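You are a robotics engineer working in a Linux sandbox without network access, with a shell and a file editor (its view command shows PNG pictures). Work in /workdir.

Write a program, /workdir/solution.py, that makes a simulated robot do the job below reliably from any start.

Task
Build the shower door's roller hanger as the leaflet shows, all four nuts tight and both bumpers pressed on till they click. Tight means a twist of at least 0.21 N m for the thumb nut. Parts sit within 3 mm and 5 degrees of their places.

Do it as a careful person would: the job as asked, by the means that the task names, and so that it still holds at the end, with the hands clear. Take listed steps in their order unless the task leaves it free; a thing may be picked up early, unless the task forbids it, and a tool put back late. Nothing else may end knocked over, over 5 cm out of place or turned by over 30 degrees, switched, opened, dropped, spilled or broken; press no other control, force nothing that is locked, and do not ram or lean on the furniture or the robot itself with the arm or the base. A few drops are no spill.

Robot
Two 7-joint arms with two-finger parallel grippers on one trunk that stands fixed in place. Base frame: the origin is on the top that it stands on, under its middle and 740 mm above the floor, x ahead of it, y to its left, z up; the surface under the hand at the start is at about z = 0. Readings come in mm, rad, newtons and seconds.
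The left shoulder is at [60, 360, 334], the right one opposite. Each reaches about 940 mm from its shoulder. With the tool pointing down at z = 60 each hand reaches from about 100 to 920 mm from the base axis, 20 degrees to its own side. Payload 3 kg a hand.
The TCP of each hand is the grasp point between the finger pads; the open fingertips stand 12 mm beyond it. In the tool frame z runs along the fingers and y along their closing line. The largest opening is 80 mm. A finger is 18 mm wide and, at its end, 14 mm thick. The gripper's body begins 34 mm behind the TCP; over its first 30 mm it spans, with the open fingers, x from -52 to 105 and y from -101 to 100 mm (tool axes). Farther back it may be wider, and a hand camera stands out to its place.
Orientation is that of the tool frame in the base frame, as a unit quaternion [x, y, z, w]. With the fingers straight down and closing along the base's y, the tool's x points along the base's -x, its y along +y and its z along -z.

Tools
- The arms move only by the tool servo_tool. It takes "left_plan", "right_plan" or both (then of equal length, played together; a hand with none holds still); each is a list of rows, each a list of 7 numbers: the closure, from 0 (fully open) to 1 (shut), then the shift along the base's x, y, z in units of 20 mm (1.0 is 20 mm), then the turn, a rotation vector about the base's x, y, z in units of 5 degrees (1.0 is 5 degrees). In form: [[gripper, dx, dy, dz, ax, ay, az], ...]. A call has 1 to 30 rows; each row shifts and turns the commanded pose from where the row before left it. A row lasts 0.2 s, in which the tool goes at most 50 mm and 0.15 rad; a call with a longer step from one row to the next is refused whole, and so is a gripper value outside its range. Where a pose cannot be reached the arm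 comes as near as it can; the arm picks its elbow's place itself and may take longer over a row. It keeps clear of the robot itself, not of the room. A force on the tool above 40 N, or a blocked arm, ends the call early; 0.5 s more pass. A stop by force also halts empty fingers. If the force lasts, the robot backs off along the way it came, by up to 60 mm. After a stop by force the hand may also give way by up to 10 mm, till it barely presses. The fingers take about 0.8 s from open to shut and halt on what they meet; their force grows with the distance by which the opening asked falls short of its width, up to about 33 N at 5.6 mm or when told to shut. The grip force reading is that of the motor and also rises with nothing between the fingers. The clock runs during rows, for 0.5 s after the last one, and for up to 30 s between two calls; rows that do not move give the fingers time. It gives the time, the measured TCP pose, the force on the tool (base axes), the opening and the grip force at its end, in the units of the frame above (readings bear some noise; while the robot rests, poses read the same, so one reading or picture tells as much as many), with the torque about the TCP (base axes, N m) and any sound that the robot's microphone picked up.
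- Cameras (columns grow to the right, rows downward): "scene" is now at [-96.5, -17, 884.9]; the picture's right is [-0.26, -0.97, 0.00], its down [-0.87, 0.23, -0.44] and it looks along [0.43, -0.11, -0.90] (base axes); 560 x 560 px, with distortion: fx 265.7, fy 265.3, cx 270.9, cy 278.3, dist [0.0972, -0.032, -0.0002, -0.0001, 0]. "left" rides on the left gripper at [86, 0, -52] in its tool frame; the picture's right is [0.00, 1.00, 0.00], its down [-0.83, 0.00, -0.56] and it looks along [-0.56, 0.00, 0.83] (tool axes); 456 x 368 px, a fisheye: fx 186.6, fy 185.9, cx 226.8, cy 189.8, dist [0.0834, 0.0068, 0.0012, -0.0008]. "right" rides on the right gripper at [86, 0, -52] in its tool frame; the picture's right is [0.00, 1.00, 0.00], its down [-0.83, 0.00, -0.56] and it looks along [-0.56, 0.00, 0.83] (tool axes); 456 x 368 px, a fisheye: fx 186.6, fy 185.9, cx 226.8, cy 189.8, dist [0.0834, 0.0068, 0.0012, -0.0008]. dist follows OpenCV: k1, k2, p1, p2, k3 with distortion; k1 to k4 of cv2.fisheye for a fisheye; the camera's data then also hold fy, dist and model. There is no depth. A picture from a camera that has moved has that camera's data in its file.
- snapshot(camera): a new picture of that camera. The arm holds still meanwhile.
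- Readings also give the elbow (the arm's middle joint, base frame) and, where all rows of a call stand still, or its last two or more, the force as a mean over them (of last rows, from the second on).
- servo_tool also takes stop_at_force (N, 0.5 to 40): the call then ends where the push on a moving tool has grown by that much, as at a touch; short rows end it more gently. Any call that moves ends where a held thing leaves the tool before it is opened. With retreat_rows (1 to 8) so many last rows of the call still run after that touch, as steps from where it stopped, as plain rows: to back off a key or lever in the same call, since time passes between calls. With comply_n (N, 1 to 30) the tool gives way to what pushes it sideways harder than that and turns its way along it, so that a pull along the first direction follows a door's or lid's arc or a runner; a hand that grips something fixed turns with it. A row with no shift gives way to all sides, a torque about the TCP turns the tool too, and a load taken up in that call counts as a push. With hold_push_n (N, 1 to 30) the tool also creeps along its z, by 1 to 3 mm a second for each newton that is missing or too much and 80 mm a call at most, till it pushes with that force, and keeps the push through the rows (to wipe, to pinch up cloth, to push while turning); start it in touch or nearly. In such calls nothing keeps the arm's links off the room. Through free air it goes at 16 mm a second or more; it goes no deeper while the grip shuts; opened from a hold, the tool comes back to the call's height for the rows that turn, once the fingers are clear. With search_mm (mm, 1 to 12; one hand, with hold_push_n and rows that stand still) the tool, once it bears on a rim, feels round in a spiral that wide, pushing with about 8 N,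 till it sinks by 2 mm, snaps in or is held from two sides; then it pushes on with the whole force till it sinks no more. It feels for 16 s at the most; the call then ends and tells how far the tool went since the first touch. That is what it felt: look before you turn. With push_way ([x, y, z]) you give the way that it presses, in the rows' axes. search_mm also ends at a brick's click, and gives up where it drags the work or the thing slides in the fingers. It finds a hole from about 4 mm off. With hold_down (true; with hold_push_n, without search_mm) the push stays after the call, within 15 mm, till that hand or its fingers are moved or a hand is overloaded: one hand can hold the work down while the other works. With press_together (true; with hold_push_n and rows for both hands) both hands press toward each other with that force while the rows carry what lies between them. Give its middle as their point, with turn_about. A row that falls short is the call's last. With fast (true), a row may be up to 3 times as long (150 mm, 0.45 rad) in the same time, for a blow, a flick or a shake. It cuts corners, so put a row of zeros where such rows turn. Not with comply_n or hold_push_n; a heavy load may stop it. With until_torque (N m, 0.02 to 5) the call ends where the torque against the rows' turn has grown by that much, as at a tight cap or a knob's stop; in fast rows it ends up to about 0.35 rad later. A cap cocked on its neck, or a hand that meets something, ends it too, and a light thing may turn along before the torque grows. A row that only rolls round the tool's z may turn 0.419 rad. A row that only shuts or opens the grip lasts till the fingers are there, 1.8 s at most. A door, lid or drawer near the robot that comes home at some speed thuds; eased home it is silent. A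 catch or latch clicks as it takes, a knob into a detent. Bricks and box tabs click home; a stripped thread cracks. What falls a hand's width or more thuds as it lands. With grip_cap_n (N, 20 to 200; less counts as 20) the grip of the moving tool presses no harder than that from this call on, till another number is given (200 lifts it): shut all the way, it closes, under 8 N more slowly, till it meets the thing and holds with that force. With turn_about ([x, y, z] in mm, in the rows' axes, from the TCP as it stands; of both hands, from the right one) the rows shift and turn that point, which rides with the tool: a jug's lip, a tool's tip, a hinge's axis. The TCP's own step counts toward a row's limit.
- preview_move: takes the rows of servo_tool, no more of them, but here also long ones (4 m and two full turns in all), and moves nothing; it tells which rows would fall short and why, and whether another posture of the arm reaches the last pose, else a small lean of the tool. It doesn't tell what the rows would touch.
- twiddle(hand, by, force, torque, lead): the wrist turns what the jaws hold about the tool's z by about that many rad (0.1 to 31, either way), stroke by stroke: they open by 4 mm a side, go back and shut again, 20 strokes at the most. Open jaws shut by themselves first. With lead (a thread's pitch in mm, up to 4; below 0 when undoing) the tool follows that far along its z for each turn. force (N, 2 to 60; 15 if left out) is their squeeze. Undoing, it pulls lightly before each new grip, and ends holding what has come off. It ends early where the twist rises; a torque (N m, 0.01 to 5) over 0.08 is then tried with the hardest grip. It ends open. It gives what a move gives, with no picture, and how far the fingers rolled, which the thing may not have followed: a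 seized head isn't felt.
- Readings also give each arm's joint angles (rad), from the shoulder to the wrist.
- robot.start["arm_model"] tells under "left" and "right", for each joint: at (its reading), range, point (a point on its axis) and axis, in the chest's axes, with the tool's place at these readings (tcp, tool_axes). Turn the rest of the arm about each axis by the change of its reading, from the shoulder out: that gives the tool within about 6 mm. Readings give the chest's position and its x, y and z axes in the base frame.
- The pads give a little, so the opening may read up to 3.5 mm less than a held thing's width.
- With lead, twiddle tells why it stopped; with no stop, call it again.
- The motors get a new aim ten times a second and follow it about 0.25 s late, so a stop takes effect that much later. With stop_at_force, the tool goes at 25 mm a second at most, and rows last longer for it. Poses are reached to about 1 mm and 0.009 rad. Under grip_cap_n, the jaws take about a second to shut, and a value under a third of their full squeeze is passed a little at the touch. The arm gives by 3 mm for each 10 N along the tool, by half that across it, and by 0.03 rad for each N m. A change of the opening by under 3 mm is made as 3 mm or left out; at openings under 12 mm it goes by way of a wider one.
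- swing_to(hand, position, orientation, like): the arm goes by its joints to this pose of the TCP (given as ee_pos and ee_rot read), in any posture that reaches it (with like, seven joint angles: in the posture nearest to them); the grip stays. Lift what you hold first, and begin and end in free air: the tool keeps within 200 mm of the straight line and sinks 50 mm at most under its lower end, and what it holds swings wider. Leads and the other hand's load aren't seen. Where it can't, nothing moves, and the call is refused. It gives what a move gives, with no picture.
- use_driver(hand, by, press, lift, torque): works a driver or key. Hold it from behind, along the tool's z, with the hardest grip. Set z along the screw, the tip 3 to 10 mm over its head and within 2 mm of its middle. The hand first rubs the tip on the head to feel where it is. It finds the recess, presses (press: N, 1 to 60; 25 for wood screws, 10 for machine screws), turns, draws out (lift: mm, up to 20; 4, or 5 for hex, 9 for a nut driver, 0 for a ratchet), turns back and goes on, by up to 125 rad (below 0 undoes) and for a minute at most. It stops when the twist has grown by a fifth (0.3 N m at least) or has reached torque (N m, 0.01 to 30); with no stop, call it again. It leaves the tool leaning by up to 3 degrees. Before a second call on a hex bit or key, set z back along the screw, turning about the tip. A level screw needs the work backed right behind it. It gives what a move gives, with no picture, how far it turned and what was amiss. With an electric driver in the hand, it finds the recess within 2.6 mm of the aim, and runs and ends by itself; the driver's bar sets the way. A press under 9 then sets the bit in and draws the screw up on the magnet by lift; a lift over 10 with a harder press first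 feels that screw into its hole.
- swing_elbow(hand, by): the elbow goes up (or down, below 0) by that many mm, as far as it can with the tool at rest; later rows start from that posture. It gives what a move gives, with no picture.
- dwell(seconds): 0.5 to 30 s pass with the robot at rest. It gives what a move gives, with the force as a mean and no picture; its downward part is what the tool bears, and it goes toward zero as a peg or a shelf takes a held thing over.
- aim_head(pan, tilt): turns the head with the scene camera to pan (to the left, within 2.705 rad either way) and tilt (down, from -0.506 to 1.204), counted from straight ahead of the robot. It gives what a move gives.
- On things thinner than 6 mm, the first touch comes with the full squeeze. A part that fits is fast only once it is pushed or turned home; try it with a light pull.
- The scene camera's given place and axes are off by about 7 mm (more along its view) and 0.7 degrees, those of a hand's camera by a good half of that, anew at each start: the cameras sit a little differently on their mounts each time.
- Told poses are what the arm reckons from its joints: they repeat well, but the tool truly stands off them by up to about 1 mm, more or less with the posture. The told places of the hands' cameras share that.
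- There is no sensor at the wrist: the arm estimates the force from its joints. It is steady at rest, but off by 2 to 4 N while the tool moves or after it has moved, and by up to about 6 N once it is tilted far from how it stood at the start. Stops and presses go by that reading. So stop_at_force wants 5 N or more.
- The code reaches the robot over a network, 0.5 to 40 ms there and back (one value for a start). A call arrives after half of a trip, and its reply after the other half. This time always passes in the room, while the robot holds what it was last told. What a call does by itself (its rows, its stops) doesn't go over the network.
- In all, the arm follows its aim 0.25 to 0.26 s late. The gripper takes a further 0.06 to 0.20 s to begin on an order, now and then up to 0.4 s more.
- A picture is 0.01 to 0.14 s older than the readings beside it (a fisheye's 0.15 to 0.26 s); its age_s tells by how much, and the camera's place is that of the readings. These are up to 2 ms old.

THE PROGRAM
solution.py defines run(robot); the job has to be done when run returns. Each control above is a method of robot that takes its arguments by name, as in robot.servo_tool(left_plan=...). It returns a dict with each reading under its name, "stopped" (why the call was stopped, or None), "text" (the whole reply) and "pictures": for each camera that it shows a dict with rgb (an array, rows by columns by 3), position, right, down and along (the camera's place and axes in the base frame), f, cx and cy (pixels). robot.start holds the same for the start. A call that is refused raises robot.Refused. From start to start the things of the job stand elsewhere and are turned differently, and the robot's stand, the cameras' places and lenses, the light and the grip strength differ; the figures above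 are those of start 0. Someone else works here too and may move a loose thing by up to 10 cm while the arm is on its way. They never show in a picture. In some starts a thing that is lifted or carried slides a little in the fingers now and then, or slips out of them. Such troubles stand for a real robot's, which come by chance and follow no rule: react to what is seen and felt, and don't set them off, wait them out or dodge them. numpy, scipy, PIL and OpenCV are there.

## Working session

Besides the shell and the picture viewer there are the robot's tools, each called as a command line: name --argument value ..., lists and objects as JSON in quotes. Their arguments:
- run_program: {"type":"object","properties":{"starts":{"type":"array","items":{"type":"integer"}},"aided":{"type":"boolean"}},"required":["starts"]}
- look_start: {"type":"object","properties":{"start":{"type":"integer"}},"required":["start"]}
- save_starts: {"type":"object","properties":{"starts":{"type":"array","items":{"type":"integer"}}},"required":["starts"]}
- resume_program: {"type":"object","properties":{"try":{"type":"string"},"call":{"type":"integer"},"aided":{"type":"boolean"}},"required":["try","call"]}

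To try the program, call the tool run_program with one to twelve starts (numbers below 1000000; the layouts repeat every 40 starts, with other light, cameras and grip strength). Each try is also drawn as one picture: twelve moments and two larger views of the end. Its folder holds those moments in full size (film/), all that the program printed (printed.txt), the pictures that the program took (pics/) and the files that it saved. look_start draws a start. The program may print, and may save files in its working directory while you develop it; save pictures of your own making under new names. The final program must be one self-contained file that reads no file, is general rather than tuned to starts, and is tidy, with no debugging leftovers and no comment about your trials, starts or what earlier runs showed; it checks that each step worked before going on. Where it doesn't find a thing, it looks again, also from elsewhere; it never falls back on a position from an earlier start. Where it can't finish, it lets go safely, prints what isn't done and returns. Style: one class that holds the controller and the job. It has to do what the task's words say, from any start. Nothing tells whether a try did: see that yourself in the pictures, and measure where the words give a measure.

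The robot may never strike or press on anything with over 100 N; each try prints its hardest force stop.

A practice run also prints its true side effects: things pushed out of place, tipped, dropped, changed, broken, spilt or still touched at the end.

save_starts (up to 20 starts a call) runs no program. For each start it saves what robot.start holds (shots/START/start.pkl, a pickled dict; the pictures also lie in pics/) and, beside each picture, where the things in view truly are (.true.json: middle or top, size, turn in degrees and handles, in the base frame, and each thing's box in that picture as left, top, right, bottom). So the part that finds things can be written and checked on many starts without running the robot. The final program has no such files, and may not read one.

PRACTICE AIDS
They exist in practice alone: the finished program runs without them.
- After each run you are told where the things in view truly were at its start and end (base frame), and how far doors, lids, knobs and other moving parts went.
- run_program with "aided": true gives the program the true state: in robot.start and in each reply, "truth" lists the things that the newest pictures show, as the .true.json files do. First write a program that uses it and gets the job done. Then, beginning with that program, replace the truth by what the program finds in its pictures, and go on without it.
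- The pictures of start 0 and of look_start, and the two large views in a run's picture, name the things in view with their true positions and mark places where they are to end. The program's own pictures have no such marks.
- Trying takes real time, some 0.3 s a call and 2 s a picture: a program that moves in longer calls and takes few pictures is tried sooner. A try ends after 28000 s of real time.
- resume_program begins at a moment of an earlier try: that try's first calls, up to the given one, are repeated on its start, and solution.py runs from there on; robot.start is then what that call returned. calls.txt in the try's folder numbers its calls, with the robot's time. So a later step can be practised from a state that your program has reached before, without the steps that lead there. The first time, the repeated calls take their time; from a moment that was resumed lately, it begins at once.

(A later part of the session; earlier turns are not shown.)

```bash
cd /workdir && cat src/a0_head.py src/a1_shapes.py
```

```text
"""Builds the shower door's roller hanger: bushes, rollers, washers and nuts on the axle studs;
gasket, sleeves, clamp bar and nuts on the clamp studs; a bumper on each pin.

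Lengths are in mm and angles in rad. A tool pose is (x, y, z, yaw, lean): the fingers close along
a level line that yaw turns about the vertical, and lean tips the tool about that line (above 0:
the hand camera goes up). Yaw is not wrapped, so it also tells how far the wrist is wound.
"""
from itertools import chain, islice, product
from types import SimpleNamespace

import cv2
import numpy as np
from scipy.optimize import least_squares
from scipy.spatial.transform import Rotation

DEG = np.pi / 180
TAU = 2 * np.pi
UP = np.array([0.0, 0.0, 1.0])
HANDS = ("left", "right")
OTHER = {"left": "right", "right": "left"}
CAMERA_AT = np.array([86.0, 0.0, -52.0])
CAMERA_LOOKS = np.array([-0.559, 0.0, 0.829])

PLATE = SimpleNamespace(half=(56.0, 120.0), corner=14.5, top=8.0, under=3.5)
LEAFLET = SimpleNamespace(half=(97.0, 210.0), top=266.0, foot=9.0, slope=58.4 * DEG)
LEVEL = np.eye(3)[:2]
UPSIDE_DOWN = np.diag([-1.0, 1.0, -1.0])
LEANS = np.array([-32, -25, -12, 0, 15, 30, 42, 50]) * DEG
STEEP_LEANS = np.array([-32, -25, 42, 50, 55]) * DEG
TRAVEL_Z = 90.0
LOOK_BACK = 45.0
PITCH = 1.25
THREAD = 15.0
TIGHT = 0.24
SEEN_SEATED = 4.5


class Mishap(Exception):
    """A step went wrong and may be tried again."""


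# ---------------------------------------------------------------------- geometry

def unit(v):
    return v / np.maximum(np.linalg.norm(v, axis=-1, keepdims=True), 1e-9)


def wrap(angle, period=TAU):
    return (angle + period / 2) % period - period / 2


def heading(yaw):
    return np.array([np.cos(yaw), np.sin(yaw), 0.0])


def turned(yaw):
    return Rotation.from_rotvec(yaw * UP).as_matrix()


def tipped(angle):
    return Rotation.from_rotvec([0, angle, 0]).as_matrix()


def tool_axes(poses):
    """The tool's axes, as the columns of a matrix, for one pose or many."""
    poses = np.asarray(poses, float)
    cy, sy, cl, sl = np.cos(poses[..., 3]), np.sin(poses[..., 3]), np.cos(poses[..., 4]), np.sin(poses[..., 4])
    x = np.stack([-cy * cl, -sy * cl, sl], -1)
    y = np.stack([-sy, cy, 0 * cy], -1)
    return np.stack([x, y, np.cross(x, y)], -1)


def shifted(poses, offset):
    poses = np.array(poses, float)
    poses[..., :3] += offset
    return poses


def backed(poses, distance):
    return shifted(poses, -tool_axes(poses)[..., 2] * np.asarray(distance)[..., None])


def raised(poses, height):
    """Backed along the fingers till the TCP is at least that high."""
    poses = np.asarray(poses, float)
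    return backed(poses, np.maximum(height - poses[..., 2], 0) / np.cos(poses[..., 4]))


def prism(place, yaw, half, radius, top, bottom=0.0):
    """An upright obstacle: a rectangle of these half sizes, grown by the radius. Nothing passes under it."""
    return np.array([place[0], place[1], yaw, half[0], half[1], radius, bottom, top], float)


def prism_distance(points, prisms):
    """From each point to each prism; the prisms' index comes last."""
    x, y, yaw, half_x, half_y, radius, _, top = np.asarray(prisms, float).reshape(-1, 8).T
    dx, dy = points[..., :1] - x, points[..., 1:2] - y
    along = np.maximum(np.abs(dx * np.cos(yaw) + dy * np.sin(yaw)) - half_x, 0)
    across = np.maximum(np.abs(dy * np.cos(yaw) - dx * np.sin(yaw)) - half_y, 0)
    side, above = np.hypot(along, across) - radius, points[..., 2:] - top
    return np.hypot(np.maximum(side, 0), np.maximum(above, 0)) + np.minimum(np.maximum(side, above), 0)


def hand_spheres(opening):
    """Spheres (x, y, z, radius) in the tool frame that fill the fingers, hand, camera and wrist."""
    pad = opening / 2
    half = [(x, pad + y, 9, 3) for x in (-6, 0, 6) for y in (3, 11)]
    half += [(0, pad + 9, -1, 9), (0, pad + 12, -13, 11), (0, pad + 15, -25, 12)]
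    half += [(x, y, -50, 16) for x in (-10, 10) for y in (14, 38, 62, 85)]
    half += [(0, y, -80, 29) for y in (15, 45, 73)]
    half += [(-44, y, z, 9) for y in (7, 22) for z in (-54, -80)]
    whole = half + [(x, -y, z, r) for x, y, z, r in half]
    whole += [(92, 0, -64, 19), (60, 0, -82, 9), (45, 45, -135, 28), (0, 0, -145, 46), (0, 0, -190, 48), (0, 0, -235, 50)]
    return np.array(whole, float)


def lowest_tcp(lean):
    """The TCP's height above a surface that the fingertips just clear."""
    return 13.2 * np.cos(lean) + 9.8 * np.abs(np.sin(lean))


def by_fingertips(poses):
    """The poses that bring the lowest of the shut fingertips to where these poses have the TCP."""
    poses = np.asarray(poses, float)
    return shifted(backed(poses, 12), 9 * np.sign(poses[..., 4:]) * tool_axes(poses)[..., 0])


def hand_side(poses):
    """The level direction from the fingertips to a leaning hand."""
    return np.sign(poses[:, 4:]) * np.c_[np.cos(poses[:, 3]), np.sin(poses[:, 3]), np.zeros(len(poses))]


# ---------------------------------------------------------------------- the parts and their seats

def rim(half, corner, spacing):
    """Points round a rectangle with rounded corners (or a circle), and their outward normals."""
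    inner = np.array(half) - corner
    count = 4 * int(np.ceil(max(corner * TAU / spacing, 16) / 4)) if corner else 0
    normals = [heading(TAU * (k + 0.5) / count)[:2] for k in range(count)]
    points = [np.sign(normal) * inner + corner * normal for normal in normals]
    for normal in np.array([[1, 0], [-1, 0], [0, 1], [0, -1]]):
        count = int(2 * inner @ np.abs(normal[::-1]) / spacing)
        points += [normal * half + normal[::-1] * inner * (2 * (k + 0.5) / count - 1) for k in range(count)]
        normals += [normal] * count
    return np.c_[points, np.zeros(len(points))], np.c_[normals, np.zeros(len(normals))]


def circle(radius):
    return rim((radius, radius), radius, 3.0)


def make_kind(name, count, width, height, hole, grip, tint, rings=None, hub=None, length=0, blind=False, store=0.0):
    """A kind of part, with its edges about its middle; z runs along its bore and x along a strip.

    grip: the TCP's height above its bottom. tint: ranges of brightness, warmth and redness against the table's.
    rings: (radius, height) of its round edges if it is no plain cylinder. store: how high it lies at first."""
    half = (length / 2 or width / 2, width / 2)
    holes_at = (-45, 45) if length else (0,)
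    rings, edges = np.array(rings or [(width / 2, 0), (width / 2, height)], float), []
    taper = np.arctan2(rings[-2, 0] - rings[-1, 0], rings[-1, 1] - rings[-2, 1])
    for radius, z in rings:
        points, normals = rim(half, 0, 4.0) if length else circle(radius)
        edges.append((points + UP * z, normals, normals, np.full(len(points), 1 if z else -1)))
    for radius in filter(None, (hole, hub)):
        points, normals = circle(radius)
        edges += [(points + [x, 0, z], normals, 0 * normals, np.full(len(points), 1 if z else -1))
                  for x in holes_at for z in ((0,) if blind else (0, height))]
    points, outward, sides, ends = map(np.concatenate, zip(*edges))
    flanks = [(side * width / 2, z - height / 2) for z in np.arange(3, height - 2, 2.5) for side in (1, -1) if not length]
    return SimpleNamespace(name=name, count=count, width=width, height=height, hole=hole, grip=grip, store=store,
                           tint=np.array(tint).T, length=length, holes_at=holes_at, blind=blind, one_way=bool(taper > 0),
                           radius=rings[:, 0].max(), rings=rings - [0, height / 2], on_side=tipped(TAU / 4 + taper),
                           points=points - UP * height / 2, tangents=np.cross(UP, outward), sides=sides, ends=ends,
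                           flanks=np.array(flanks).reshape(-1, 2))


GREY = [(-0.4, -0.07), (-0.16, 0.02)]
BUSH = make_kind("bush", 2, 15, 20, 4.6, 20, [(-1.2, 0.7), (0.22, 1.3), (-0.03, 0.3)], [(11, 0), (11, 3), (7.5, 20)])
ROLLER = make_kind("roller", 2, 50, 16, 8, 14, [(-0.15, 0.9), *GREY], hub=13)
WASHER = make_kind("washer", 2, 27, 5, 4.5, 12.5, [(-2.6, -0.55), (-0.4, 0.15), (-0.15, 0.12)], store=18)
NUT = make_kind("nut", 4, 28, 12, 4.7, 16, [(-0.6, 0.9), *GREY])
GASKET = make_kind("gasket", 1, 32, 4, 5, 11.5, [(-1.0, 0.3), (0.45, 1.4), (0.3, 0.9)], length=140, store=12)
SLEEVE = make_kind("sleeve", 2, 18, 10, 4.6, 13, [(-1.3, 0.3), (-1.5, -0.4), (-0.8, -0.17)])
BAR = make_kind("clamp bar", 1, 32, 6, 5, 12, [(-0.7, 0.8), *GREY], length=140, store=12)
BUMPER = make_kind("bumper", 2, 18, 22, 4.3, 19, [(-1.1, 0.1), *GREY], [(9, 0), (8, 21.6)], blind=True)
KINDS = (GASKET, BAR, ROLLER, WASHER, BUSH, SLEEVE, NUT, BUMPER)

AXLE_STUD, CLAMP_STUD, PIN = (26, 70, 44), (-33, 45, 39), (-33, 103, 18)
# The part, its stud (x, y, top), the height of its seat and how well a picture must match for it to count as there.
LEAFLET_STEPS = [(BUSH, AXLE_STUD, 8, 0.33), (ROLLER, AXLE_STUD, 11, 0.4), (WASHER, AXLE_STUD, 28, 0.46),
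                 (NUT, AXLE_STUD, 33, 0.39), (GASKET, CLAMP_STUD, 8, 0.4), (SLEEVE, CLAMP_STUD, 12, 0.37),
                 (BAR, CLAMP_STUD, 22, 0.45), (NUT, CLAMP_STUD, 28, 0.3), (BUMPER, PIN, 8, 0.4)]
SEATS = [SimpleNamespace(kind=kind, middle=np.array([x, side * y, bottom + kind.height / 2]), on_end=top - bottom,
                         least_match=match, name={1: "left ", 0: "", -1: "right "}[side] + kind.name
                         + {AXLE_STUD: " (axle stud)", CLAMP_STUD: " (clamp studs)", PIN: ""}[x, y, top])
         for kind, (x, y, top), bottom, match in LEAFLET_STEPS for side in ((0,) if kind.length else (1, -1))]


def make_thing(kind, place, axes, score=0.0, askew=False):
    """A part as it is thought to lie. It is askew if it leans on something or lies on top of another."""
    return SimpleNamespace(kind=kind, place=place, axes=axes, score=score, askew=askew, distance=np.inf, sure_of_ends=0.0)


def sided(kind):
    """Whether the part has a right way up. A nut's two faces look alike, but its thread catches from one only."""
    return kind.one_way or kind is NUT


def steady_within(kind, on_side):
    """How far askew the part may be let go and still come to rest on its end, or on its side."""
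    on_end = np.arctan2(kind.rings[0, 0], kind.height / 2)
    return 0.6 * (TAU / 4 - on_end if on_side else on_end)


def standing(thing):
    return abs(thing.axes[2, 2]) > 0.7


def upright(thing):
    return standing(thing) and not thing.askew and (thing.axes[2, 2] > 0 or not sided(thing.kind))


def half_height(kind, axes):
    """How far the part reaches below its middle when it is turned like this."""
    return -np.min(axes[..., 2, :] @ kind.points.T, -1)


def yaw_of(thing):
    """The direction along a strip, or the one in which a round part's bore is tipped."""
    x, y, _ = thing.axes[:, 0 if thing.kind.length or abs(thing.axes[2, 2]) > 0.999 else 2]
    return np.arctan2(y, x)


def across(thing, poses):
    """Whether the fingers close square to the part's bore in these poses."""
    return np.abs(tool_axes(poses)[..., 1] @ thing.axes[:, 2]) < 0.2


def widest(thing):
    """The most that can lie between fingers that close on the part."""
    kind = thing.kind
    if kind.length:
        return np.ptp(kind.points @ thing.axes.T @ heading(yaw_of(thing) + TAU / 4))
    if upright(thing):
        return kind.width
    return 2 * kind.radius if standing(thing) and not thing.askew else np.hypot(2 * kind.radius, kind.height)


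def prism_of(thing):
    kind = thing.kind
    heights = thing.place[2] + half_height(kind, -thing.axes), thing.place[2] - half_height(kind, thing.axes)
    if kind.length:
        return prism(thing.place, yaw_of(thing), (kind.length / 2, widest(thing) / 2), 0, *heights)
    if standing(thing):
        return prism(thing.place, 0, (0, 0), kind.radius, *heights)
    return prism(thing.place, yaw_of(thing), (kind.height / 2, kind.radius), 0, *heights)


def beneath(thing, prisms):
    """Which of these prisms lie under the part's middle; the plate and the low stands count even if it hangs over them."""
    return (prism_distance(thing.place * [1, 1, 0], prisms) <= 0) & (prisms[:, -1] < max(thing.place[2], 13))


def spheres_of(thing):
    """Spheres that cover the part."""
    along = np.linspace(-60, 60, 7) if thing.kind.length else np.zeros(1)
    radius = np.hypot(thing.kind.radius, thing.kind.height / 2) + 2
    return np.c_[thing.place + np.outer(along, thing.axes[:, 0]), np.full(len(along), radius)]
```

```bash
cd /workdir && cat src/a2_vision.py
```

```text
# ---------------------------------------------------------------------- pictures

def make_view(picture, blockers):
    """A picture made ready for measuring. Blockers are spheres (x, y, z, radius) that hide what is behind them."""
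    axes = Rotation.from_matrix(np.column_stack([picture[key] for key in ("right", "down", "along")])).as_matrix()
    log = np.log(cv2.GaussianBlur(np.asarray(picture["rgb"], np.float32), (0, 0), 0.7) + 8)
    colour = log @ np.float32([[1 / 3, 1, 1], [1 / 3, 0, -1], [1 / 3, -1, 0]])
    gx, gy = (cv2.Sobel(colour, cv2.CV_32F, *order) / 8 for order in ((1, 0), (0, 1)))
    strongest = cv2.dilate((gx * gx + gy * gy).sum(-1), np.ones((3, 3), np.uint8))
    edges = np.dstack([(gx * gx - gy * gy).sum(-1), 2 * (gx * gy).sum(-1)]) / (strongest[..., None] + 0.03 ** 2)
    place = np.array(picture["position"], float)
    return SimpleNamespace(told_place=place, told_axes=axes, place=place, axes=axes, blockers=blockers,
                           fisheye=picture.get("model") == "fisheye", dist=np.array(picture.get("dist", np.zeros(5))),
                           focus=np.array([picture["f"], picture.get("fy", picture["f"])]),
                           middle=np.array([picture["cx"], picture["cy"]]), colour=colour, edges=edges)


def remounted(view, error):
    """The view with its camera shifted (mm) and turned (0.01 rad) in its own axes."""
    return SimpleNamespace(**{**vars(view), "place": view.told_place + view.told_axes @ error[:3],
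                              "axes": view.told_axes @ Rotation.from_rotvec(error[3:6] / 100).as_matrix()})


def project(view, points):
    x, y, z = np.moveaxis((np.asarray(points, float) - view.place) @ view.axes, -1, 0)
    k = view.dist
    if view.fisheye:
        radius = np.maximum(np.hypot(x, y), 1e-9)
        angle = np.arctan2(radius, z)
        scale = angle * np.polyval([*k[3::-1], 1], angle ** 2) / radius
        u, v = x * scale, y * scale
    else:
        x, y = x / np.maximum(z, 1), y / np.maximum(z, 1)
        square = x * x + y * y
        scale = np.polyval([k[4], k[1], k[0], 1], np.minimum(square, 2.5))
        u = x * scale + 2 * k[2] * x * y + k[3] * (square + 2 * x * x)
        v = y * scale + 2 * k[3] * x * y + k[2] * (square + 2 * y * y)
    return np.stack([u, v], -1) * view.focus + view.middle


def sample(image, pixels, how=cv2.INTER_LINEAR):
    count = pixels[..., 0].size
    flat = np.resize(pixels.astype(np.float32), (count // 1000 + 1, 1000, 2))
    return cv2.remap(image, flat, None, how).reshape(-1, image.shape[2])[:count].reshape(*pixels.shape[:-1], -1)


def in_sight(view, points):
    pixels, size = project(view, points), np.array(view.colour.shape[1::-1])
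    framed = np.all((pixels > 5) & (pixels < size - 6), -1)
    if view.fisheye:
        framed &= np.linalg.norm(pixels - size / 2, axis=-1) < size[0] / 2 - 12
    rays, centres = points - view.place, view.blockers[:, :3] - view.place
    along = unit(rays) @ centres.T
    struck = (np.sum(centres ** 2, -1) - along ** 2 < view.blockers[:, 3] ** 2) & (along > 0)
    return framed & ~np.any(struck & (along < np.linalg.norm(rays, axis=-1, keepdims=True)), -1)


def contour(kind, places, axes, eye):
    """For each place of such a part: points on its edges, their directions and which of them face the eye.
    The axes are the same for all places, or one set for each."""
    local_eye = (eye - places)[:, None] @ axes
    to_eye = local_eye - kind.points
    facing = (kind.ends * unit(to_eye)[..., 2] > 0.2) | (np.sum(kind.sides * to_eye, -1) > 0)
    flanks = unit(np.cross(local_eye, UP)) * kind.flanks[:, :1] + UP * kind.flanks[:, 1:]
    points = np.concatenate([np.broadcast_to(kind.points, to_eye.shape), flanks], 1)
    tangents = np.vstack([kind.tangents, np.tile(UP, (len(kind.flanks), 1))])
    from_side = np.abs(unit(local_eye)[..., 2]) < 0.9
    return (places[:, None] + points @ axes.swapaxes(-1, -2), tangents @ axes.swapaxes(-1, -2),
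            np.hstack([facing, np.repeat(from_side, len(kind.flanks), 1)]))


def edge_match(view, kind, places, axes):
    """From 0 to 1: how well the picture's edges follow those of such a part, at each of these places."""
    points, tangents, facing = contour(kind, places, axes, view.place)
    pixels = project(view, points)
    u, v = np.moveaxis(unit(project(view, points + 0.2 * tangents) - pixels), -1, 0)
    agreement = np.sum(sample(view.edges, pixels) * np.stack([v * v - u * u, -2 * u * v], -1), -1)
    return np.sum(agreement * facing, 1) / facing.sum(1)


def plate_outline(plate, eye):
    """The outline of the plate (x, y, z, yaw) as the eye sees it, and its outward normals."""
    points, normals = (rows @ turned(plate[3]).T for rows in rim(PLATE.half, PLATE.corner, 5))
    near = np.sum((eye - points - plate[:3]) * normals, 1) > 0
    return points + plate[:3] + UP * np.where(near, PLATE.under, PLATE.top)[:, None], normals


def dark_borders(view, points, outward, reach):
    """Near each point: the pixel where it turns from dark to light outward, the border's normal and whether there is one."""
    pixels = project(view, points)
    normals = unit(project(view, points + 0.2 * np.cross(UP, outward)) - pixels)[:, ::-1] * [1, -1]
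    normals *= np.sign(np.sum((project(view, points + 0.2 * outward) - pixels) * normals, -1, keepdims=True))
    steps = np.arange(-reach - 0.75, reach + 0.76, 0.25)
    light = sample(view.colour, pixels[:, None] + steps[:, None] * normals[:, None], cv2.INTER_CUBIC)[..., 0]
    light = np.exp(light - light.max(1, keepdims=True))
    rise = light[:, 4:] - light[:, :-4]
    best = rise[:, 1:-1].argmax(1) + 1
    before, peak, after = (rise[np.arange(len(best)), best + step] for step in (-1, 0, 1))
    offset = steps[2:-2][best] + 0.125 * np.clip((after - before) / np.maximum(2 * peak - before - after, 1e-6), -2, 2)
    found = (peak >= np.maximum(np.maximum(before, after), 0.08)) & (light.min(1) < 0.6) & in_sight(view, points)
    return pixels + offset[:, None] * normals, normals, found


def fit_plate(views, plate, error, reaches, calibrate=False):
    """The plate's pose that fits its outline in these views, or None, and the camera's error: its shift, its turn and
    how far its blur moves a border. The error is fitted too if asked for."""
    first = np.r_[plate[:2], 0, plate[3], error]
    spread = np.r_[50, 50, 0.01 if calibrate else 0.5, 1, [3, 3, 8, 0.7, 0.7, 0.7, 0.5] if calibrate else [1e-3] * 7]

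    def outlines(guess):
        mounted = [remounted(view, guess[4:]) for view in views]
        return [(view, *plate_outline(guess[:4], view.place)) for view in mounted]

    def misses(guess):
        return np.concatenate([np.sum((project(view, points) - pixels) * normals, 1)[found] + guess[10]
                               for (view, points, _), (pixels, normals, found) in zip(outlines(guess), borders)])

    best = first
    for reach in reaches:
        borders = [dark_borders(*outline, reach) for outline in outlines(best)]
        best = least_squares(lambda guess: np.r_[misses(guess), 0.5 * (guess - first) / spread], best, f_scale=0.4,
                             loss="cauchy" if reach < 4 else "soft_l1", x_scale=np.minimum(spread, 1)).x
    sides = np.vstack([rim(PLATE.half, PLATE.corner, 5)[1][found] for _, _, found in borders])[np.abs(misses(best)) < 0.7]
    on_sides, on_ends = np.sum(np.abs(sides[:, :2]) > 0.7, 0) / len(views)
    return (best[:4], best[4:]) if on_sides >= 12 and on_ends >= 6 and on_sides + on_ends >= 26 else (None, error)


def top_view(view, centre, reach, step, height):
    """A square grid of points on a level plane, and their colours."""
    x, y = np.mgrid[-reach:reach + 1:step, -reach:reach + 1:step]
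    points = np.stack([x + centre[0], y + centre[1], np.full(x.shape, float(height))], -1)
    return points, sample(view.colour, project(view, points))


def best_pattern(points, feature, boxes, yaws):
    """Where weighted boxes (x, y, half sizes, weight) gather the most of a top view's feature: score and (x, y, yaw)."""
    step = points[1, 0, 0] - points[0, 0, 0]
    reach = int(max(np.hypot(abs(box[0]) + box[2], abs(box[1]) + box[3]) for box in boxes) / step) + 1
    grid = np.moveaxis(np.mgrid[-reach:reach + 1, -reach:reach + 1], 0, -1) * step
    best = (-np.inf, None)
    for yaw in yaws:
        local = grid @ turned(yaw)[:2, :2]
        covers = [np.clip((box[2:4] - np.abs(local - box[:2])) / step + 0.5, 0, 1).prod(-1) for box in boxes]
        kernel = sum(box[4] * cover / cover.sum() for box, cover in zip(boxes, covers))
        scores = cv2.filter2D(feature.astype(np.float32), -1, kernel, borderType=cv2.BORDER_CONSTANT)
        if scores.max() > best[0]:
            best = (scores.max(), np.r_[points.reshape(-1, 3)[scores.argmax(), :2], yaw])
    return best


def home_in(view, kind, place, axes, slides, span, spin=UP, angles=(0.0,)):
    """Slides a part (by up to span, along the given directions) and turns it till its edges match the picture best."""
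    step = 1.3 * np.linalg.norm(place - view.place) / view.focus[0]
    count, angles = int(np.ceil(span / step)), np.array(angles)
    angle_step = np.ptp(angles) / max(len(angles) - 1, 1)
    for _ in range(4):
        places = place + np.indices([2 * count + 1] * len(slides)).reshape(len(slides), -1).T @ slides * step
        places -= count * step * np.sum(slides, 0)
        turns = Rotation.from_rotvec(angles[:, None] * spin).as_matrix() @ axes
        scores = np.array([edge_match(view, kind, places, turn) for turn in turns])
        best_turn, best_place = np.unravel_index(scores.argmax(), scores.shape)
        place, axes = places[best_place], turns[best_turn]
        step, count, angle_step = step / 2.5, 2, angle_step / 2.5
        angles = np.unique(np.arange(-2, 3) * angle_step)
    return make_thing(kind, place, axes, score=scores.max())


def tinted(colours, kind):
    return np.all((colours > kind.tint[0]) & (colours < kind.tint[1]), -1)


def bare(colours):
    """Which of these colours are the table's own, lit or in shadow."""
    return np.all(np.abs(colours - [-0.15, 0.04, 0.01]) < [0.5, 0.11, 0.05], -1)


def colours_at(view, points):
    return sample(view.colour, project(view, points)) - view.table


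def skin(thing):
    """Points on the part's upper side."""
    kind = thing.kind
    if kind.length:
        return thing.place + rim((60, 10), 0, 10)[0] @ thing.axes.T + UP * kind.height / 2
    if standing(thing):
        return thing.place + circle((kind.width / 2 + kind.hole) / 2)[0] + UP * kind.height / 2
    return thing.place + np.outer(np.linspace(-0.3, 0.3, 5), thing.axes[:, 2] * kind.height) + UP * kind.width / 2


def hole_depth(view, thing):
    """How much darker the hole in the end that faces the camera is than its border, and how squarely that end faces."""
    kind = thing.kind
    facing = thing.axes[:, 2] @ unit(view.place - thing.place)
    holes = thing.place + np.array([[x, 0, np.sign(facing) * kind.height / 2] for x in kind.holes_at]) @ thing.axes.T
    middle, border = (colours_at(view, holes[:, None] + circle(radius)[0] @ thing.axes.T)[..., 0]
                      for radius in (kind.hole / 3, kind.hole + 2.5))
    return np.max(np.median(border, 1) - np.median(middle, 1)), facing


def blobs(view, kind, centre, reach, height):
    """Places (x, y, yaw) on this level where a patch of the part's colour and size stands out."""
    points, colours = top_view(view, centre, int(reach + kind.length / 2) // 2 * 2 + 30, 2, height)
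    like = tinted(colours - view.table, kind).astype(np.float32)
    if kind.length:
        boxes = [(0, 0, 70, 16, 1.0), (0, 23, 70, 5, -0.35), (0, -23, 70, 5, -0.35), (77, 0, 5, 16, -0.15), (-77, 0, 5, 16, -0.15)]
        score, place = best_pattern(points[::2, ::2], like[::2, ::2], boxes, np.arange(0, 180, 4) * DEG)
        return [place] if score > 0.5 else []
    distance = 2 * np.hypot(*np.mgrid[-22:23, -22:23])
    inner, outer = distance < kind.radius, np.abs(distance - kind.radius - 10) < 4
    scores = cv2.filter2D(like, -1, inner / inner.sum() - outer / outer.sum())
    scores = cv2.GaussianBlur(scores, (0, 0), 1.2)
    peaks = (scores > 0.3) & (scores == cv2.dilate(scores, np.ones((9, 9), np.uint8)))
    return [np.r_[point[:2], 0] for point in points[peaks]]


def left_over(view, kind, prisms):
    """The view with only those edges that border on the part's colour and are no outline of these known things."""
    kept = cv2.dilate(tinted(view.colour - view.table, kind).astype(np.uint8), np.ones((5, 5), np.uint8))
    for x, y, yaw, half_x, half_y, radius, bottom, top in prisms:
        border = rim((half_x + radius, half_y + radius), radius, 4)[0] @ turned(yaw).T
        pixels = project(view, np.vstack([border + [x, y, bottom], border + [x, y, top]]))
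        solid = np.zeros_like(kept)
        cv2.fillConvexPoly(solid, np.round(cv2.convexHull(pixels.astype(np.float32)) * 16).astype(np.int32), 1, shift=4)
        kept &= 1 - cv2.morphologyEx(solid, cv2.MORPH_GRADIENT, np.ones((5, 5), np.uint8))
    return SimpleNamespace(**{**vars(view), "edges": view.edges * kept[..., None]})


def guesses(views, kind, centre, prisms, random):
    """Places and axes worth trying round this centre: level on top of whatever is there, and slanted through pairs
    of points that have the part's colour in all views."""
    level = top_view(views[0], centre, 150, 2, 0)[0].reshape(-1, 3)
    level[:, 2] = np.max((prism_distance(level, prisms) < 0) * prisms[:, -1], 1) + kind.height / 2
    cloud = centre * [1, 1, 0] + random.uniform([-170, -170, 0], [170, 170, 60], (250000, 3))
    for view in views:
        cloud = cloud[tinted(colours_at(view, cloud), kind) | ~in_sight(view, cloud)]
    cloud = cloud[(prism_distance(cloud, prisms).min(1) > 0) & (np.sum([in_sight(view, cloud) for view in views], 0) > 1)]
    ends = cloud[random.integers(max(len(cloud), 1), size=(2, 10 ** 6 * bool(len(cloud))))]
    spans = np.linalg.norm(ends[0] - ends[1], axis=1) / (kind.length or 2 * kind.radius)
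    ends = ends[:, (spans > 0.6) & (spans < 1.05)][:, :30000]
    along = unit(ends[0] - ends[1])
    aside = unit(np.cross(random.normal(size=along.shape), along))
    return (np.vstack([level, ends.mean(0)]),
            np.vstack([np.tile(np.eye(3), (len(level), 1, 1)), np.stack([along, aside, np.cross(along, aside)], -1)]))


def fit_freely(views, kind, places, axes, prisms, random):
    """The pose at any height and slant that matches all views best. Of these guesses ever fewer are kept,
    and each is shaken ever more gently. A dark washer on its edge looks like any streak, so it must match better."""
    def rate(views, places, axes):
        if len(places) > 2000:
            return np.r_[rate(views, places[:2000], axes[:2000]), rate(views, places[2000:], axes[2000:])]
        inside = places[:, None] + core @ axes.swapaxes(1, 2)
        sunk = np.maximum(1 - prism_distance(inside, prisms).min((1, 2)), half_height(kind, axes) - places[:, 2] - 2)
        slant = np.linalg.norm(axes[:, :2, 2], axis=1) * (kind is WASHER)
        return np.mean([edge_match(view, kind, places, axes) for view in views], 0) - 0.05 * np.maximum(sunk, 0) - 0.2 * slant

    core = rim((60, 12), 0, 20)[0] if kind.length else circle(0.4 * kind.width)[0][::2]
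    blurred = [SimpleNamespace(**{**vars(view), "edges": cv2.GaussianBlur(view.edges, (0, 0), 1.2)}) for view in views]
    scores = rate(blurred, places, axes)
    levers = np.array([kind.radius, *[kind.length / 2 or kind.radius] * 2])
    for count, shake in zip(np.geomspace(400, 4, 14).astype(int), np.geomspace(2.5, 0.25, 14)):
        best, tries = np.argsort(-scores)[:count], min(4000 // count, 150)
        jolts = shake * random.normal(size=(len(best), tries, 6)) * (np.arange(tries) > 0)[:, None]
        places = (places[best, None] + jolts[..., :3]).reshape(-1, 3)
        axes = np.repeat(axes[best], tries, 0) @ Rotation.from_rotvec((jolts[..., 3:] / levers).reshape(-1, 3)).as_matrix()
        scores = rate(blurred if shake > 1 else views, places, axes)
        best = scores.reshape(-1, tries).argmax(1) + tries * np.arange(len(best))
        places, axes, scores = places[best], axes[best], scores[best]
    place, axes = places[scores.argmax()], axes[scores.argmax()]
    return make_thing(kind, place, axes if axes[2, 2] > 0 or kind.one_way else axes @ UPSIDE_DOWN, scores.max(), askew=True)
```

```bash
cd /workdir && cat src/b0_motion.py
```

```text
class HangerBuilder:
    """The controller and the job."""

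    def __init__(self, robot):
        self.robot = robot
        self.reading = dict(robot.start)
        self.chest = np.array(robot.start["chest position"], float)
        self.arm = {hand: SimpleNamespace(**{key: np.array(value) for key, value in model.items()})
                    for hand, model in robot.start["arm_model"].items()}
        self.closure = dict.fromkeys(HANDS, 0.0)
        self.camera_error = {camera: np.zeros(7) for camera in (*HANDS, "scene")}
        self.table_colour = {}
        self.park_poses = {}
        self.parked_spheres = {}
        self.plate = np.zeros(4)
        self.to_wall = None
        self.leaflet = None
        self.leaflet_score = 0.0
        self.things = []
        self.laid_nuts = []
        self.stands = []
        self.astray = set()
        self.bare_spots = set()
        self.visited = {hand: [] for hand in HANDS}
        self.done = []
        self.begun = None
        self.seat_hands = HANDS
        self.seat_lean = 0.0
        self.held = None
        self.last_seen = {}
        self.knocks = 0
        self.random = np.random.default_rng(0)

    # ------------------------------------------------------------------ readings and rows

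    def call(self, control, **arguments):
        reply = getattr(self.robot, control)(**arguments)
        self.reading.update(reply)
        held = self.held
        if held and (self.opening(held.hand) < held.least or "left the tool" in (reply["stopped"] or "")):
            self.held = None
            self.lose(held.kind, self.pose(held.hand)[:3])
            raise Mishap(f"the {held.kind.name} slipped out of the fingers")
        return reply

    def joints(self, hand):
        return np.array(self.reading[hand + "_joint angles"], float)

    def opening(self, hand):
        return float(self.reading[hand + "_gripper_width"])

    def axes(self, hand):
        return Rotation.from_quat(self.reading[hand + "_ee_rot"]).as_matrix()

    def pose(self, hand):
        axes, q = self.axes(hand), self.joints(hand)
        wound = self.sense(hand) * (q[0] + q[2] - q[4] * np.cos(q[5]) - q[6])
        yaw = wound + wrap(np.arctan2(-axes[0, 1], axes[1, 1]) - wound)
        return np.array([*self.reading[hand + "_ee_pos"], yaw, np.arctan2(axes[2, 0], -axes[2, 2])])

    def row(self, hand, shift=(0, 0, 0), turn=(0, 0, 0)):
        return [self.closure[hand], *(float(v) / 20 for v in shift), *(float(v) / (5 * DEG) for v in turn)]

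    def rows_through(self, hand, poses, start=None):
        """Rows to these poses from the measured pose, or from the pose given as the start."""
        place, axes = (self.pose(hand)[:3], self.axes(hand)) if start is None else (start[:3], tool_axes(start))
        turns = Rotation.from_matrix(np.concatenate([axes[None], tool_axes(poses)]))
        return [self.row(hand, shift, turn) for shift, turn in
                zip(np.diff(np.vstack([place, poses[:, :3]]), axis=0), (turns[1:] * turns[:-1].inv()).as_rotvec())]

    def play(self, hand, rows, **options):
        """Plays the rows; a few at a time, with an eye on the elbow, if that could reach the wall."""
        cramped = self.leaflet is not None and self.wall_distance(self.shoulder(hand)) < 400 and len(rows) > 1 and not options
        count = 3 if cramped else 30
        for first in range(0, len(rows), count):
            reply = self.call("servo_tool", **{hand + "_plan": rows[first:first + count]}, **options)
            if reply["stopped"]:
                break
            if cramped:
                self.mind_elbow(hand)
        return reply

    def mind_elbow(self, hand):
        """Brings the elbow back on top if it has drifted toward the wall."""
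        postures = np.vstack([self.joints(hand), self.posture(hand, self.pose(hand)[None])[0]])
        centres, radii = self.arm_spheres(hand, postures)
        gap, gap_on_top = (self.room_distance(centres) - radii)[:, 3:].min(1)
        self.note("  elbow", hand, gap, gap_on_top, self.reading[hand + "_elbow"]) if gap < 110 else None
        if gap < min(110, gap_on_top - 25):
            self.call("swing_elbow", hand=hand, by=200)

    def path(self, hand, stops, step, turn, start=None):
        """Poses from stop to stop; long legs arc round the shoulder instead of cutting by it."""
        centre = self.shoulder(hand)[:2]
        start = self.pose(hand) if start is None else start
        poses = []
        for stop in stops:
            ends = np.array([start, stop], float)
            radius = np.linalg.norm(ends[:, :2] - centre, axis=1)
            bearing = np.arctan2(ends[:, 1] - centre[1], ends[:, 0] - centre[0])
            length = np.linalg.norm(ends[1, :3] - ends[0, :3])
            arcs = np.linalg.norm(ends[1, :2] - ends[0, :2]) > 120
            if arcs:
                length = np.linalg.norm([np.ptp(radius), np.ptp(bearing) * radius.max(), np.ptp(ends[:, 2])])
            count = int(max(1, np.ceil(length / step), np.ceil(np.linalg.norm(ends[1, 3:] - ends[0, 3:]) / turn)))
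            leg = np.linspace(*ends, count + 1)[1:]
            if arcs:
                radius, bearing = np.linspace(*radius, count + 1)[1:], np.linspace(*bearing, count + 1)[1:]
                leg[:, :2] = centre + radius[:, None] * np.c_[np.cos(bearing), np.sin(bearing)]
            poses.append(leg)
            start = ends[1]
        return np.vstack(poses)

    def glide(self, hand, *stops, step=45.0, still=0, **options):
        rows = self.rows_through(hand, self.path(hand, stops, step, 0.13))
        return self.play(hand, rows + [self.row(hand)] * still, **options)

    def set_opening(self, hand, opening):
        self.closure[hand] = float(np.clip(1 - opening / 80, 0, 1))

    def grip(self, hand, opening, **options):
        self.set_opening(hand, opening)
        return self.play(hand, [self.row(hand)], **options)

    # ------------------------------------------------------------------ kinematics and clearance

    def shoulder(self, hand):
        return self.arm[hand].point[0] + self.chest

    def sense(self, hand):
        return np.sign(self.arm[hand].axis[0][2])

    def bearing(self, hand, places):
        offset = np.asarray(places, float)[..., :2] - self.shoulder(hand)[:2]
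        return np.arctan2(offset[..., 1], offset[..., 0])

    def forward(self, hand, q):
        """For many postures: points on the joints' axes, those axes, the TCP and the tool's axes."""
        arm = self.arm[hand]
        turn, shift = np.tile(np.eye(3), (len(q), 1, 1)), np.tile(self.chest, (len(q), 1))
        points, axes = [], []
        for point, axis, angle in zip(arm.point, unit(arm.axis), (q - arm.at).T):
            points.append(turn @ point + shift)
            axes.append(turn @ axis)
            turn = turn @ Rotation.from_rotvec(angle[:, None] * axis).as_matrix()
            shift = points[-1] - turn @ point
        return np.stack(points, 1), np.stack(axes, 1), turn @ arm.tcp + shift, turn @ arm.tool_axes.T

    def posture(self, hand, poses):
        """Joint angles with the elbow on top, and how far they stay from their limits (below 0: out of reach)."""
        axes, sense = tool_axes(poses), self.sense(hand)
        bearing = self.bearing(hand, poses[:, :3] - 200 * axes[..., 2])
        q = np.tile([0, 0.4, 0, 2.1, 0, 0.5, 0], (len(poses), 1))
        q[:, 0], q[:, 6] = sense * bearing, sense * (bearing - poses[:, 3])
        for pull in [0.2] * 8 + [0.0] * 6:
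            points, spins, tcp, now = self.forward(hand, q)
            turn = Rotation.from_matrix(axes @ now.transpose(0, 2, 1)).as_rotvec()
            error = np.hstack([(poses[:, :3] - tcp) / 300, turn])
            jacobian = np.concatenate([np.cross(spins, tcp[:, None] - points) / 300, spins], 2)
            untwist = -pull * q * [0, 0, 1, 0, 1, 0, 0]
            left = error - np.einsum("njk,nj->nk", jacobian, untwist)
            normal = jacobian.transpose(0, 2, 1) @ jacobian + 2e-3 * np.eye(6)
            change = untwist + (jacobian @ np.linalg.solve(normal, left[..., None]))[..., 0]
            q += change / np.maximum(1, np.abs(change).max(1, keepdims=True) / 0.5)
        low, high = self.arm[hand].range.T
        slack = np.minimum(q - low, high - q)
        slack[:, 3] = np.minimum(slack[:, 3], q[:, 3] - 0.65)
        return q, np.where(np.linalg.norm(error, axis=1) < 0.01, slack.min(1), -1.0)

    def arm_spheres(self, hand, q):
        """Spheres that fill the upper arm (the first seven) and the forearm, for many postures."""
        points, axes, _, _ = self.forward(hand, q)
        shoulder, upper, elbow, wrist, flange = (points[:, i] for i in (1, 2, 3, 4, 6))
        fore = elbow + (wrist - elbow) - axes[:, 4] * np.sum((wrist - elbow) * axes[:, 4], -1, keepdims=True)
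        centres = [shoulder + side * axes[:, 1] for side in (-70, 0, 70)]
        centres += [shoulder + share * (upper - shoulder) for share in (0.25, 0.5, 0.75, 1.0)]
        centres += [elbow + side * axes[:, 3] for side in (-55, 55)]
        centres += [fore + share * (wrist - fore) for share in (0.0, 0.25, 0.5, 0.75, 1.0)]
        centres += [wrist + side * axes[:, 5] for side in (-55, 55)]
        return np.stack(centres, 1), np.array([60.0] * 14 + [48.0] * 2)

    def robot_prisms(self):
        """The robot's fixed parts as they are, and the core of them from which it keeps its arms 25 mm away."""
        body = [prism((0, 0), 0, (0, 0), 50, 45), prism((10, 0), 0, (40, 20), 5, 110), prism((-20, 0), 0, (10, 0), 22, 900)]
        core = [prism((0, 0), 0, (0, 0), 29, 36), prism((-27, 0), 0, (0, 0), 14, 108)]
        for hand in HANDS:
            foot = self.shoulder(hand)
            body += [prism(foot, 0, (0, 0), 58, 390), prism(foot - [70, 0, 0], 0, (65, 74), 20, 18)]
            core += [prism(foot, 0, (0, 0), 74, 140), prism(foot - [60, 0, 0], 0, (60, 0), 76, 87),
                     prism(foot - [97, 0, 0], 0, (70, 0), 89.5, 20)]
        return body, core

    def leaflet_distance(self, points):
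        x, y, yaw = self.leaflet
        foot = np.array([x, y, LEAFLET.foot])
        outline = prism(foot + LEAFLET.half[0] * heading(yaw), yaw, LEAFLET.half, 0, LEAFLET.top)
        normal = np.cos(LEAFLET.slope) * UP - np.sin(LEAFLET.slope) * heading(yaw)
        return np.maximum(prism_distance(points, outline)[..., 0], (points - foot) @ normal)

    def wall_distance(self, points):
        """A wall may stand right behind the leaflet."""
        return 2 * LEAFLET.half[0] - (points[..., :2] - self.leaflet[:2]) @ self.to_wall

    def room_distance(self, points):
        return np.minimum(self.leaflet_distance(points), self.wall_distance(points))

    def clearance(self, hand, poses, opening, prisms=()):
        """For each pose: the joints' slack and the gaps to the robot itself, to the room and to the table and things."""
        q, slack = self.posture(hand, poses)
        spheres = hand_spheres(opening)
        load = spheres_of(self.held) if self.held and self.held.hand == hand and self.held.kind.length else spheres[:0]
        spheres = np.vstack([load, spheres])
        centres = poses[:, None, :3] + spheres[:, :3] @ tool_axes(poses).transpose(0, 2, 1)
        arm, arm_radii = self.arm_spheres(hand, q)
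        moving, radii = np.concatenate([centres, arm[:, 7:]], 1), np.r_[spheres[:, 3], arm_radii[7:]]
        fingers = np.r_[spheres[:, 2] > -30, np.zeros(len(arm_radii) - 7, bool)]
        slimmer = np.r_[np.where(spheres[:, 2] > -30, 4.5, 0) + np.where(spheres[:, 2] < -100, 3, 0), 18 + 0 * arm_radii[7:]]
        body, core = (prism_distance(moving, parts).min(-1) for parts in self.robot_prisms())
        to_robot = np.minimum(body - 3, core + slimmer - 25)
        if OTHER[hand] in self.parked_spheres:
            parked = self.parked_spheres[OTHER[hand]]
            apart = np.linalg.norm(moving[:, :, None] - parked[:, :3], axis=-1) - parked[:, 3]
            to_robot = np.minimum(to_robot, apart.min(-1) - 25)
        to_own = np.linalg.norm(centres[:, :, None] - arm[:, None, :7], axis=-1).min(-1) - 72 - spheres[:, 3]
        to_things = np.minimum(prism_distance(moving, prisms).min(-1, initial=999), np.where(fingers, 999, moving[..., 2]))
        leaflet, wall = ((distance(moving) - radii).min(1) for distance in (self.leaflet_distance, self.wall_distance))
        return SimpleNamespace(slack=slack, robot=np.minimum((to_robot - radii).min(1), to_own.min(1)), leaflet=leaflet,
                               wall=wall, room=np.minimum(leaflet, wall), things=(to_things - radii)[:, len(load):].min(1))
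```

```bash
cd /workdir && cat src/c0_plan.py
```

```text
    # ------------------------------------------------------------------ choosing poses and ways

    def easy_yaw(self, hand, places):
        """The yaw at which the wrist is in the middle of its range."""
        return self.bearing(hand, places) - self.sense(hand) * self.arm[hand].range[6].mean()

    def poses_at(self, hand, place, yaws, leans):
        """All these yaws with all these leans, the wrist wound as little as can be."""
        yaws, leans = (grid.ravel() for grid in np.meshgrid(yaws, leans))
        easy = self.easy_yaw(hand, place)
        return np.c_[np.tile(place, (len(yaws), 1)), easy + wrap(yaws - easy), leans]

    def on_plate(self, point):
        return self.plate[:3] + turned(self.plate[3]) @ point

    def seated(self, seat):
        """The part as it is to sit."""
        return make_thing(seat.kind, self.on_plate(seat.middle), turned(self.plate[3] + TAU / 4))

    def plate_prism(self):
        return prism(self.plate, self.plate[3], np.array(PLATE.half) - PLATE.corner, PLATE.corner, PLATE.top, PLATE.under)

    def obstacles(self, around=None, without=None):
        """All that stands on the table, but for this part, what it lies on or goes over, and loose parts of this kind."""
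        studs = [prism(self.on_plate([x, side * y, 0]), 0, (0, 0), 4, top, PLATE.top)
                 for x, y, top in (AXLE_STUD, CLAMP_STUD, PIN) for side in (1, -1)]
        parts = [thing for thing in self.things if thing.kind is not without] + [self.seated(seat) for seat in self.done]
        prisms = np.array([self.plate_prism(), *studs, *map(prism_of, parts), *self.stands])
        if around is None:
            return prisms
        return prisms[~beneath(around, prisms) & (np.linalg.norm(prisms[:, :2] - around.place[:2], axis=1) > 5)]

    def costs(self, hand, moves, opening, prisms, daring=0.0):
        """How awkward each move (a list of poses) is; infinite where it would touch something or is out of reach.
        Daring lets it come that much nearer to the robot, which then has the last word."""
        gaps = self.clearance(hand, moves.reshape(-1, 5), opening, prisms)
        slack, robot, room, things = (gap.reshape(len(moves), -1).min(1)
                                      for gap in (gaps.slack, gaps.robot, gaps.room, gaps.things))
        cost = (np.maximum(0.4 - slack, 0) * 8 + np.maximum(45 - robot, 0) / 12 + np.maximum(10 - robot, 0) / 3
                + np.maximum(40 - room, 0) / 15 + np.maximum(12 - things, 0) / 4 + 0.6 * self.parked(hand)
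                + 0.2 * np.abs(moves[:, 0, 3] - self.easy_yaw(hand, moves[:, 0])))
        return np.where((slack > 0.04) & (robot > -daring) & (room > 8) & (things > 1.5), cost, np.inf)

    def options(self, hand, moves, opening, prisms, extra=0.0, daring=0.0, thing=None):
        """The moves that can be made. Those like one that was tried for this step before cost more."""
        costs = self.costs(hand, moves, opening, prisms, daring) + extra
        for pose in self.visited[hand]:
            costs += 1.5 * np.all(np.abs(moves[:, -1] - pose) < [20, 20, 20, 0.4, 0.15], 1)
        return [SimpleNamespace(hand=hand, stops=stops, opening=opening, cost=cost, thing=thing)
                for stops, cost in zip(moves, costs) if np.isfinite(cost)]

    def routes(self, hand, goal, opening, winding):
        """Ways from the present pose to the goal that keep clear of things, the simplest first."""
        start, prisms = self.pose(hand), self.obstacles()

        def gaps(poses):
            gaps = self.clearance(hand, poses, opening, prisms)
            return np.c_[100 * gaps.slack, gaps.robot, gaps.leaflet, gaps.wall, gaps.things]

        limits = np.minimum([5, 0, 20, 20, 8], gaps(np.array([start, goal])).min(0) - 3)

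        def clear_part(start, stops):
            """The poses of a way as far as it is clear, and whether that is all of it."""
            poses = self.path(hand, stops, 30, 0.2, start)
            clear = np.logical_and.accumulate(np.all(gaps(poses) >= limits, 1))
            return poses[clear], clear[-1]

        for stops in chain(self.plain_ways(hand, start, goal), self.winding_ways(hand, start, goal, clear_part) if winding else ()):
            if clear_part(start, stops)[1]:
                yield stops

    def plain_ways(self, hand, start, goal):
        if np.linalg.norm(goal[:2] - start[:2]) < 30 and np.abs(goal[3:] - start[3:]).max() < 0.3:
            yield [goal]
        for height in (TRAVEL_Z, 170, 280):
            yield [raised(start, height), raised(goal, height), goal]
        for height in (130, 280, 400):
            for radius in (430, 310, 540):
                ring = [np.r_[(self.shoulder(hand) + radius * heading(self.bearing(hand, end)))[:2], height, end[3], end[4] / 2]
                        for end in (start, goal)]
                yield [raised(start, min(height, 280)), *ring, raised(goal, min(height, 280)), goal]
        drawn_in = [self.drawn_in(hand, end) for end in (start, goal)]
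        for first, last in product((130, 280, 450), repeat=2):
            yield [raised(start, first), *drawn_in, raised(goal, last), goal]

    def drawn_in(self, hand, place):
        """The pose on the bearing of this place in which the arm is folded up enough to pass the head's mast."""
        bearing = self.bearing(hand, place)
        return np.r_[(self.shoulder(hand) + 230 * heading(bearing))[:2], 450, bearing, 0]

    def winding_ways(self, hand, start, goal, clear_part):
        """Ways found by growing a tree of clear legs at random from each end till the two trees meet."""
        def grow(tree, target):
            branch = min(tree, key=lambda branch: np.linalg.norm((branch[-1] - target) * [1, 1, 1, 120, 200]))
            poses, reached = clear_part(branch[-1], [target])
            tree += [branch + [pose] for pose in poses[-1:]]
            return len(poses), reached

        trees = None
        for turn in range(500):
            trees = trees or [[[end], [end, raised(end, TRAVEL_Z)]] for end in (start, goal)]
            tree, other = trees[turn % 2], trees[1 - turn % 2]
            target = tree[self.random.integers(len(tree))][-1]
            if self.random.random() < 0.2:
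                target = self.drawn_in(hand, target)
            else:
                target = target + self.random.normal(size=5) * [130, 130, 110, 0.6, 0.35]
                target[2], target[4] = np.clip(target[2], TRAVEL_Z, 600), np.clip(target[4], LEANS[0], LEANS[-1])
            if grow(tree, target)[0] and grow(other, tree[-1][-1])[1]:
                way, stops, trees = trees[0][-1] + trees[1][-1][-2::-1], [], None
                while len(way) > 1:
                    way = way[next((i for i in range(len(way) - 1, 1, -1) if clear_part(way[0], [way[i]])[1]), 1):]
                    stops.append(way[0])
                yield stops

    def objection(self, hand, stops):
        """What the robot itself has against following these stops from where it is, or None."""
        for coarse in (1.0, 1.4, 2.0, 3.0):
            poses = self.path(hand, stops, 60 * coarse, 0.4 * coarse)
            if len(poses) <= 30:
                break
        try:
            text = self.robot.preview_move(**{hand + "_plan": self.rows_through(hand, poses)})["text"]
        except self.robot.Refused as refusal:
            return str(refusal)
        return text if "fall short" in text else None

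    def arrived(self, hand, goal):
        error = self.pose(hand) - goal
        return np.linalg.norm(error[:3]) < 6 and np.abs(wrap(error[3:])).max() < 0.06

    def move(self, hand, *stops, **options):
        """A move through free air."""
        if self.glide(hand, *stops, **options)["stopped"]:
            self.knocks += 1
            raise Mishap(f"the {hand} arm was stopped on its way")
        return self.arrived(hand, stops[-1])

    def travel(self, hand, stops, opening, winding):
        """Goes to the first of the stops, if the arm can get there and on through the others."""
        for route in islice(self.routes(hand, stops[0], opening, winding), 6 if winding else 3):
            objection = self.objection(hand, [*route, *stops[1:]])
            if objection is None:
                if not self.held:
                    self.set_opening(hand, opening)
                return self.move(hand, *route, step=25.0 if self.held else 45.0)
            if "no clear posture" in objection:
                break
        return False

    def approach(self, options):
        """Goes to the start of the best option that an arm can follow, and returns that option."""
        options = sorted(options, key=lambda option: option.cost)
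        for winding, hand in product((False, True), dict.fromkeys(option.hand for option in options)):
            self.park(OTHER[hand])
            for fresh_posture in (False, True):
                if fresh_posture and not self.untwist(hand):
                    break
                for option in [option for option in options if option.hand == hand][:2 if winding else 10]:
                    self.visited[hand].append(option.stops[-1])
                    if self.travel(hand, option.stops, option.opening, winding):
                        return option
        return None

    def untwist(self, hand):
        """The elbow drifts aside over many moves: brings it back on top if it has, and tells whether it had."""
        if np.abs(self.joints(hand)[[2, 4]]).max() < 0.35 and self.parked(hand):
            return False
        self.park(hand, limit=0.35)
        return True

    def choose_park_poses(self):
        """For each arm a pose out of the other's way: out to its side, or high up if the wall is there."""
        for hand in HANDS:
            side = np.sign(self.shoulder(hand)[1])
            for bearing, radius, height in ((90, 480, 300), (65, 480, 300), (0, 300, 620), (-30, 300, 620), (-60, 300, 620)):
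                pose = np.r_[(self.shoulder(hand) + radius * heading(side * bearing * DEG))[:2], height, side * bearing * DEG, 0]
                if self.clearance(hand, pose[None], 80).room[0] > 60:
                    break
            centres, radii = self.arm_spheres(hand, self.posture(hand, pose[None])[0])
            self.park_poses[hand] = pose
            self.parked_spheres[hand] = np.vstack([np.c_[centres[0], radii], np.r_[pose[:3] + 90 * UP, 115]])

    def parked(self, hand):
        return np.linalg.norm(self.pose(hand)[:3] - self.park_poses[hand][:3]) < 30

    def park(self, hand, limit=1.0):
        """Takes the arm out of the other's way, and there gives it a fresh posture if it is twisted past the limit."""
        goal = self.park_poses[hand]
        if not self.parked(hand) and not self.travel(hand, [goal], self.opening(hand), winding=True):
            self.move(hand, shifted(self.pose(hand), UP * max(0, 320 - self.pose(hand)[2])))
        if not self.parked(hand) or np.abs(self.joints(hand)[[2, 4]]).max() > limit:
            try:
                self.call("swing_to", hand=hand, position=goal[:3].tolist(), like=self.posture(hand, goal[None])[0][0].tolist(),
                          orientation=Rotation.from_matrix(tool_axes(goal)).as_quat().tolist())
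            except self.robot.Refused:
                if not self.parked(hand):
                    raise
```

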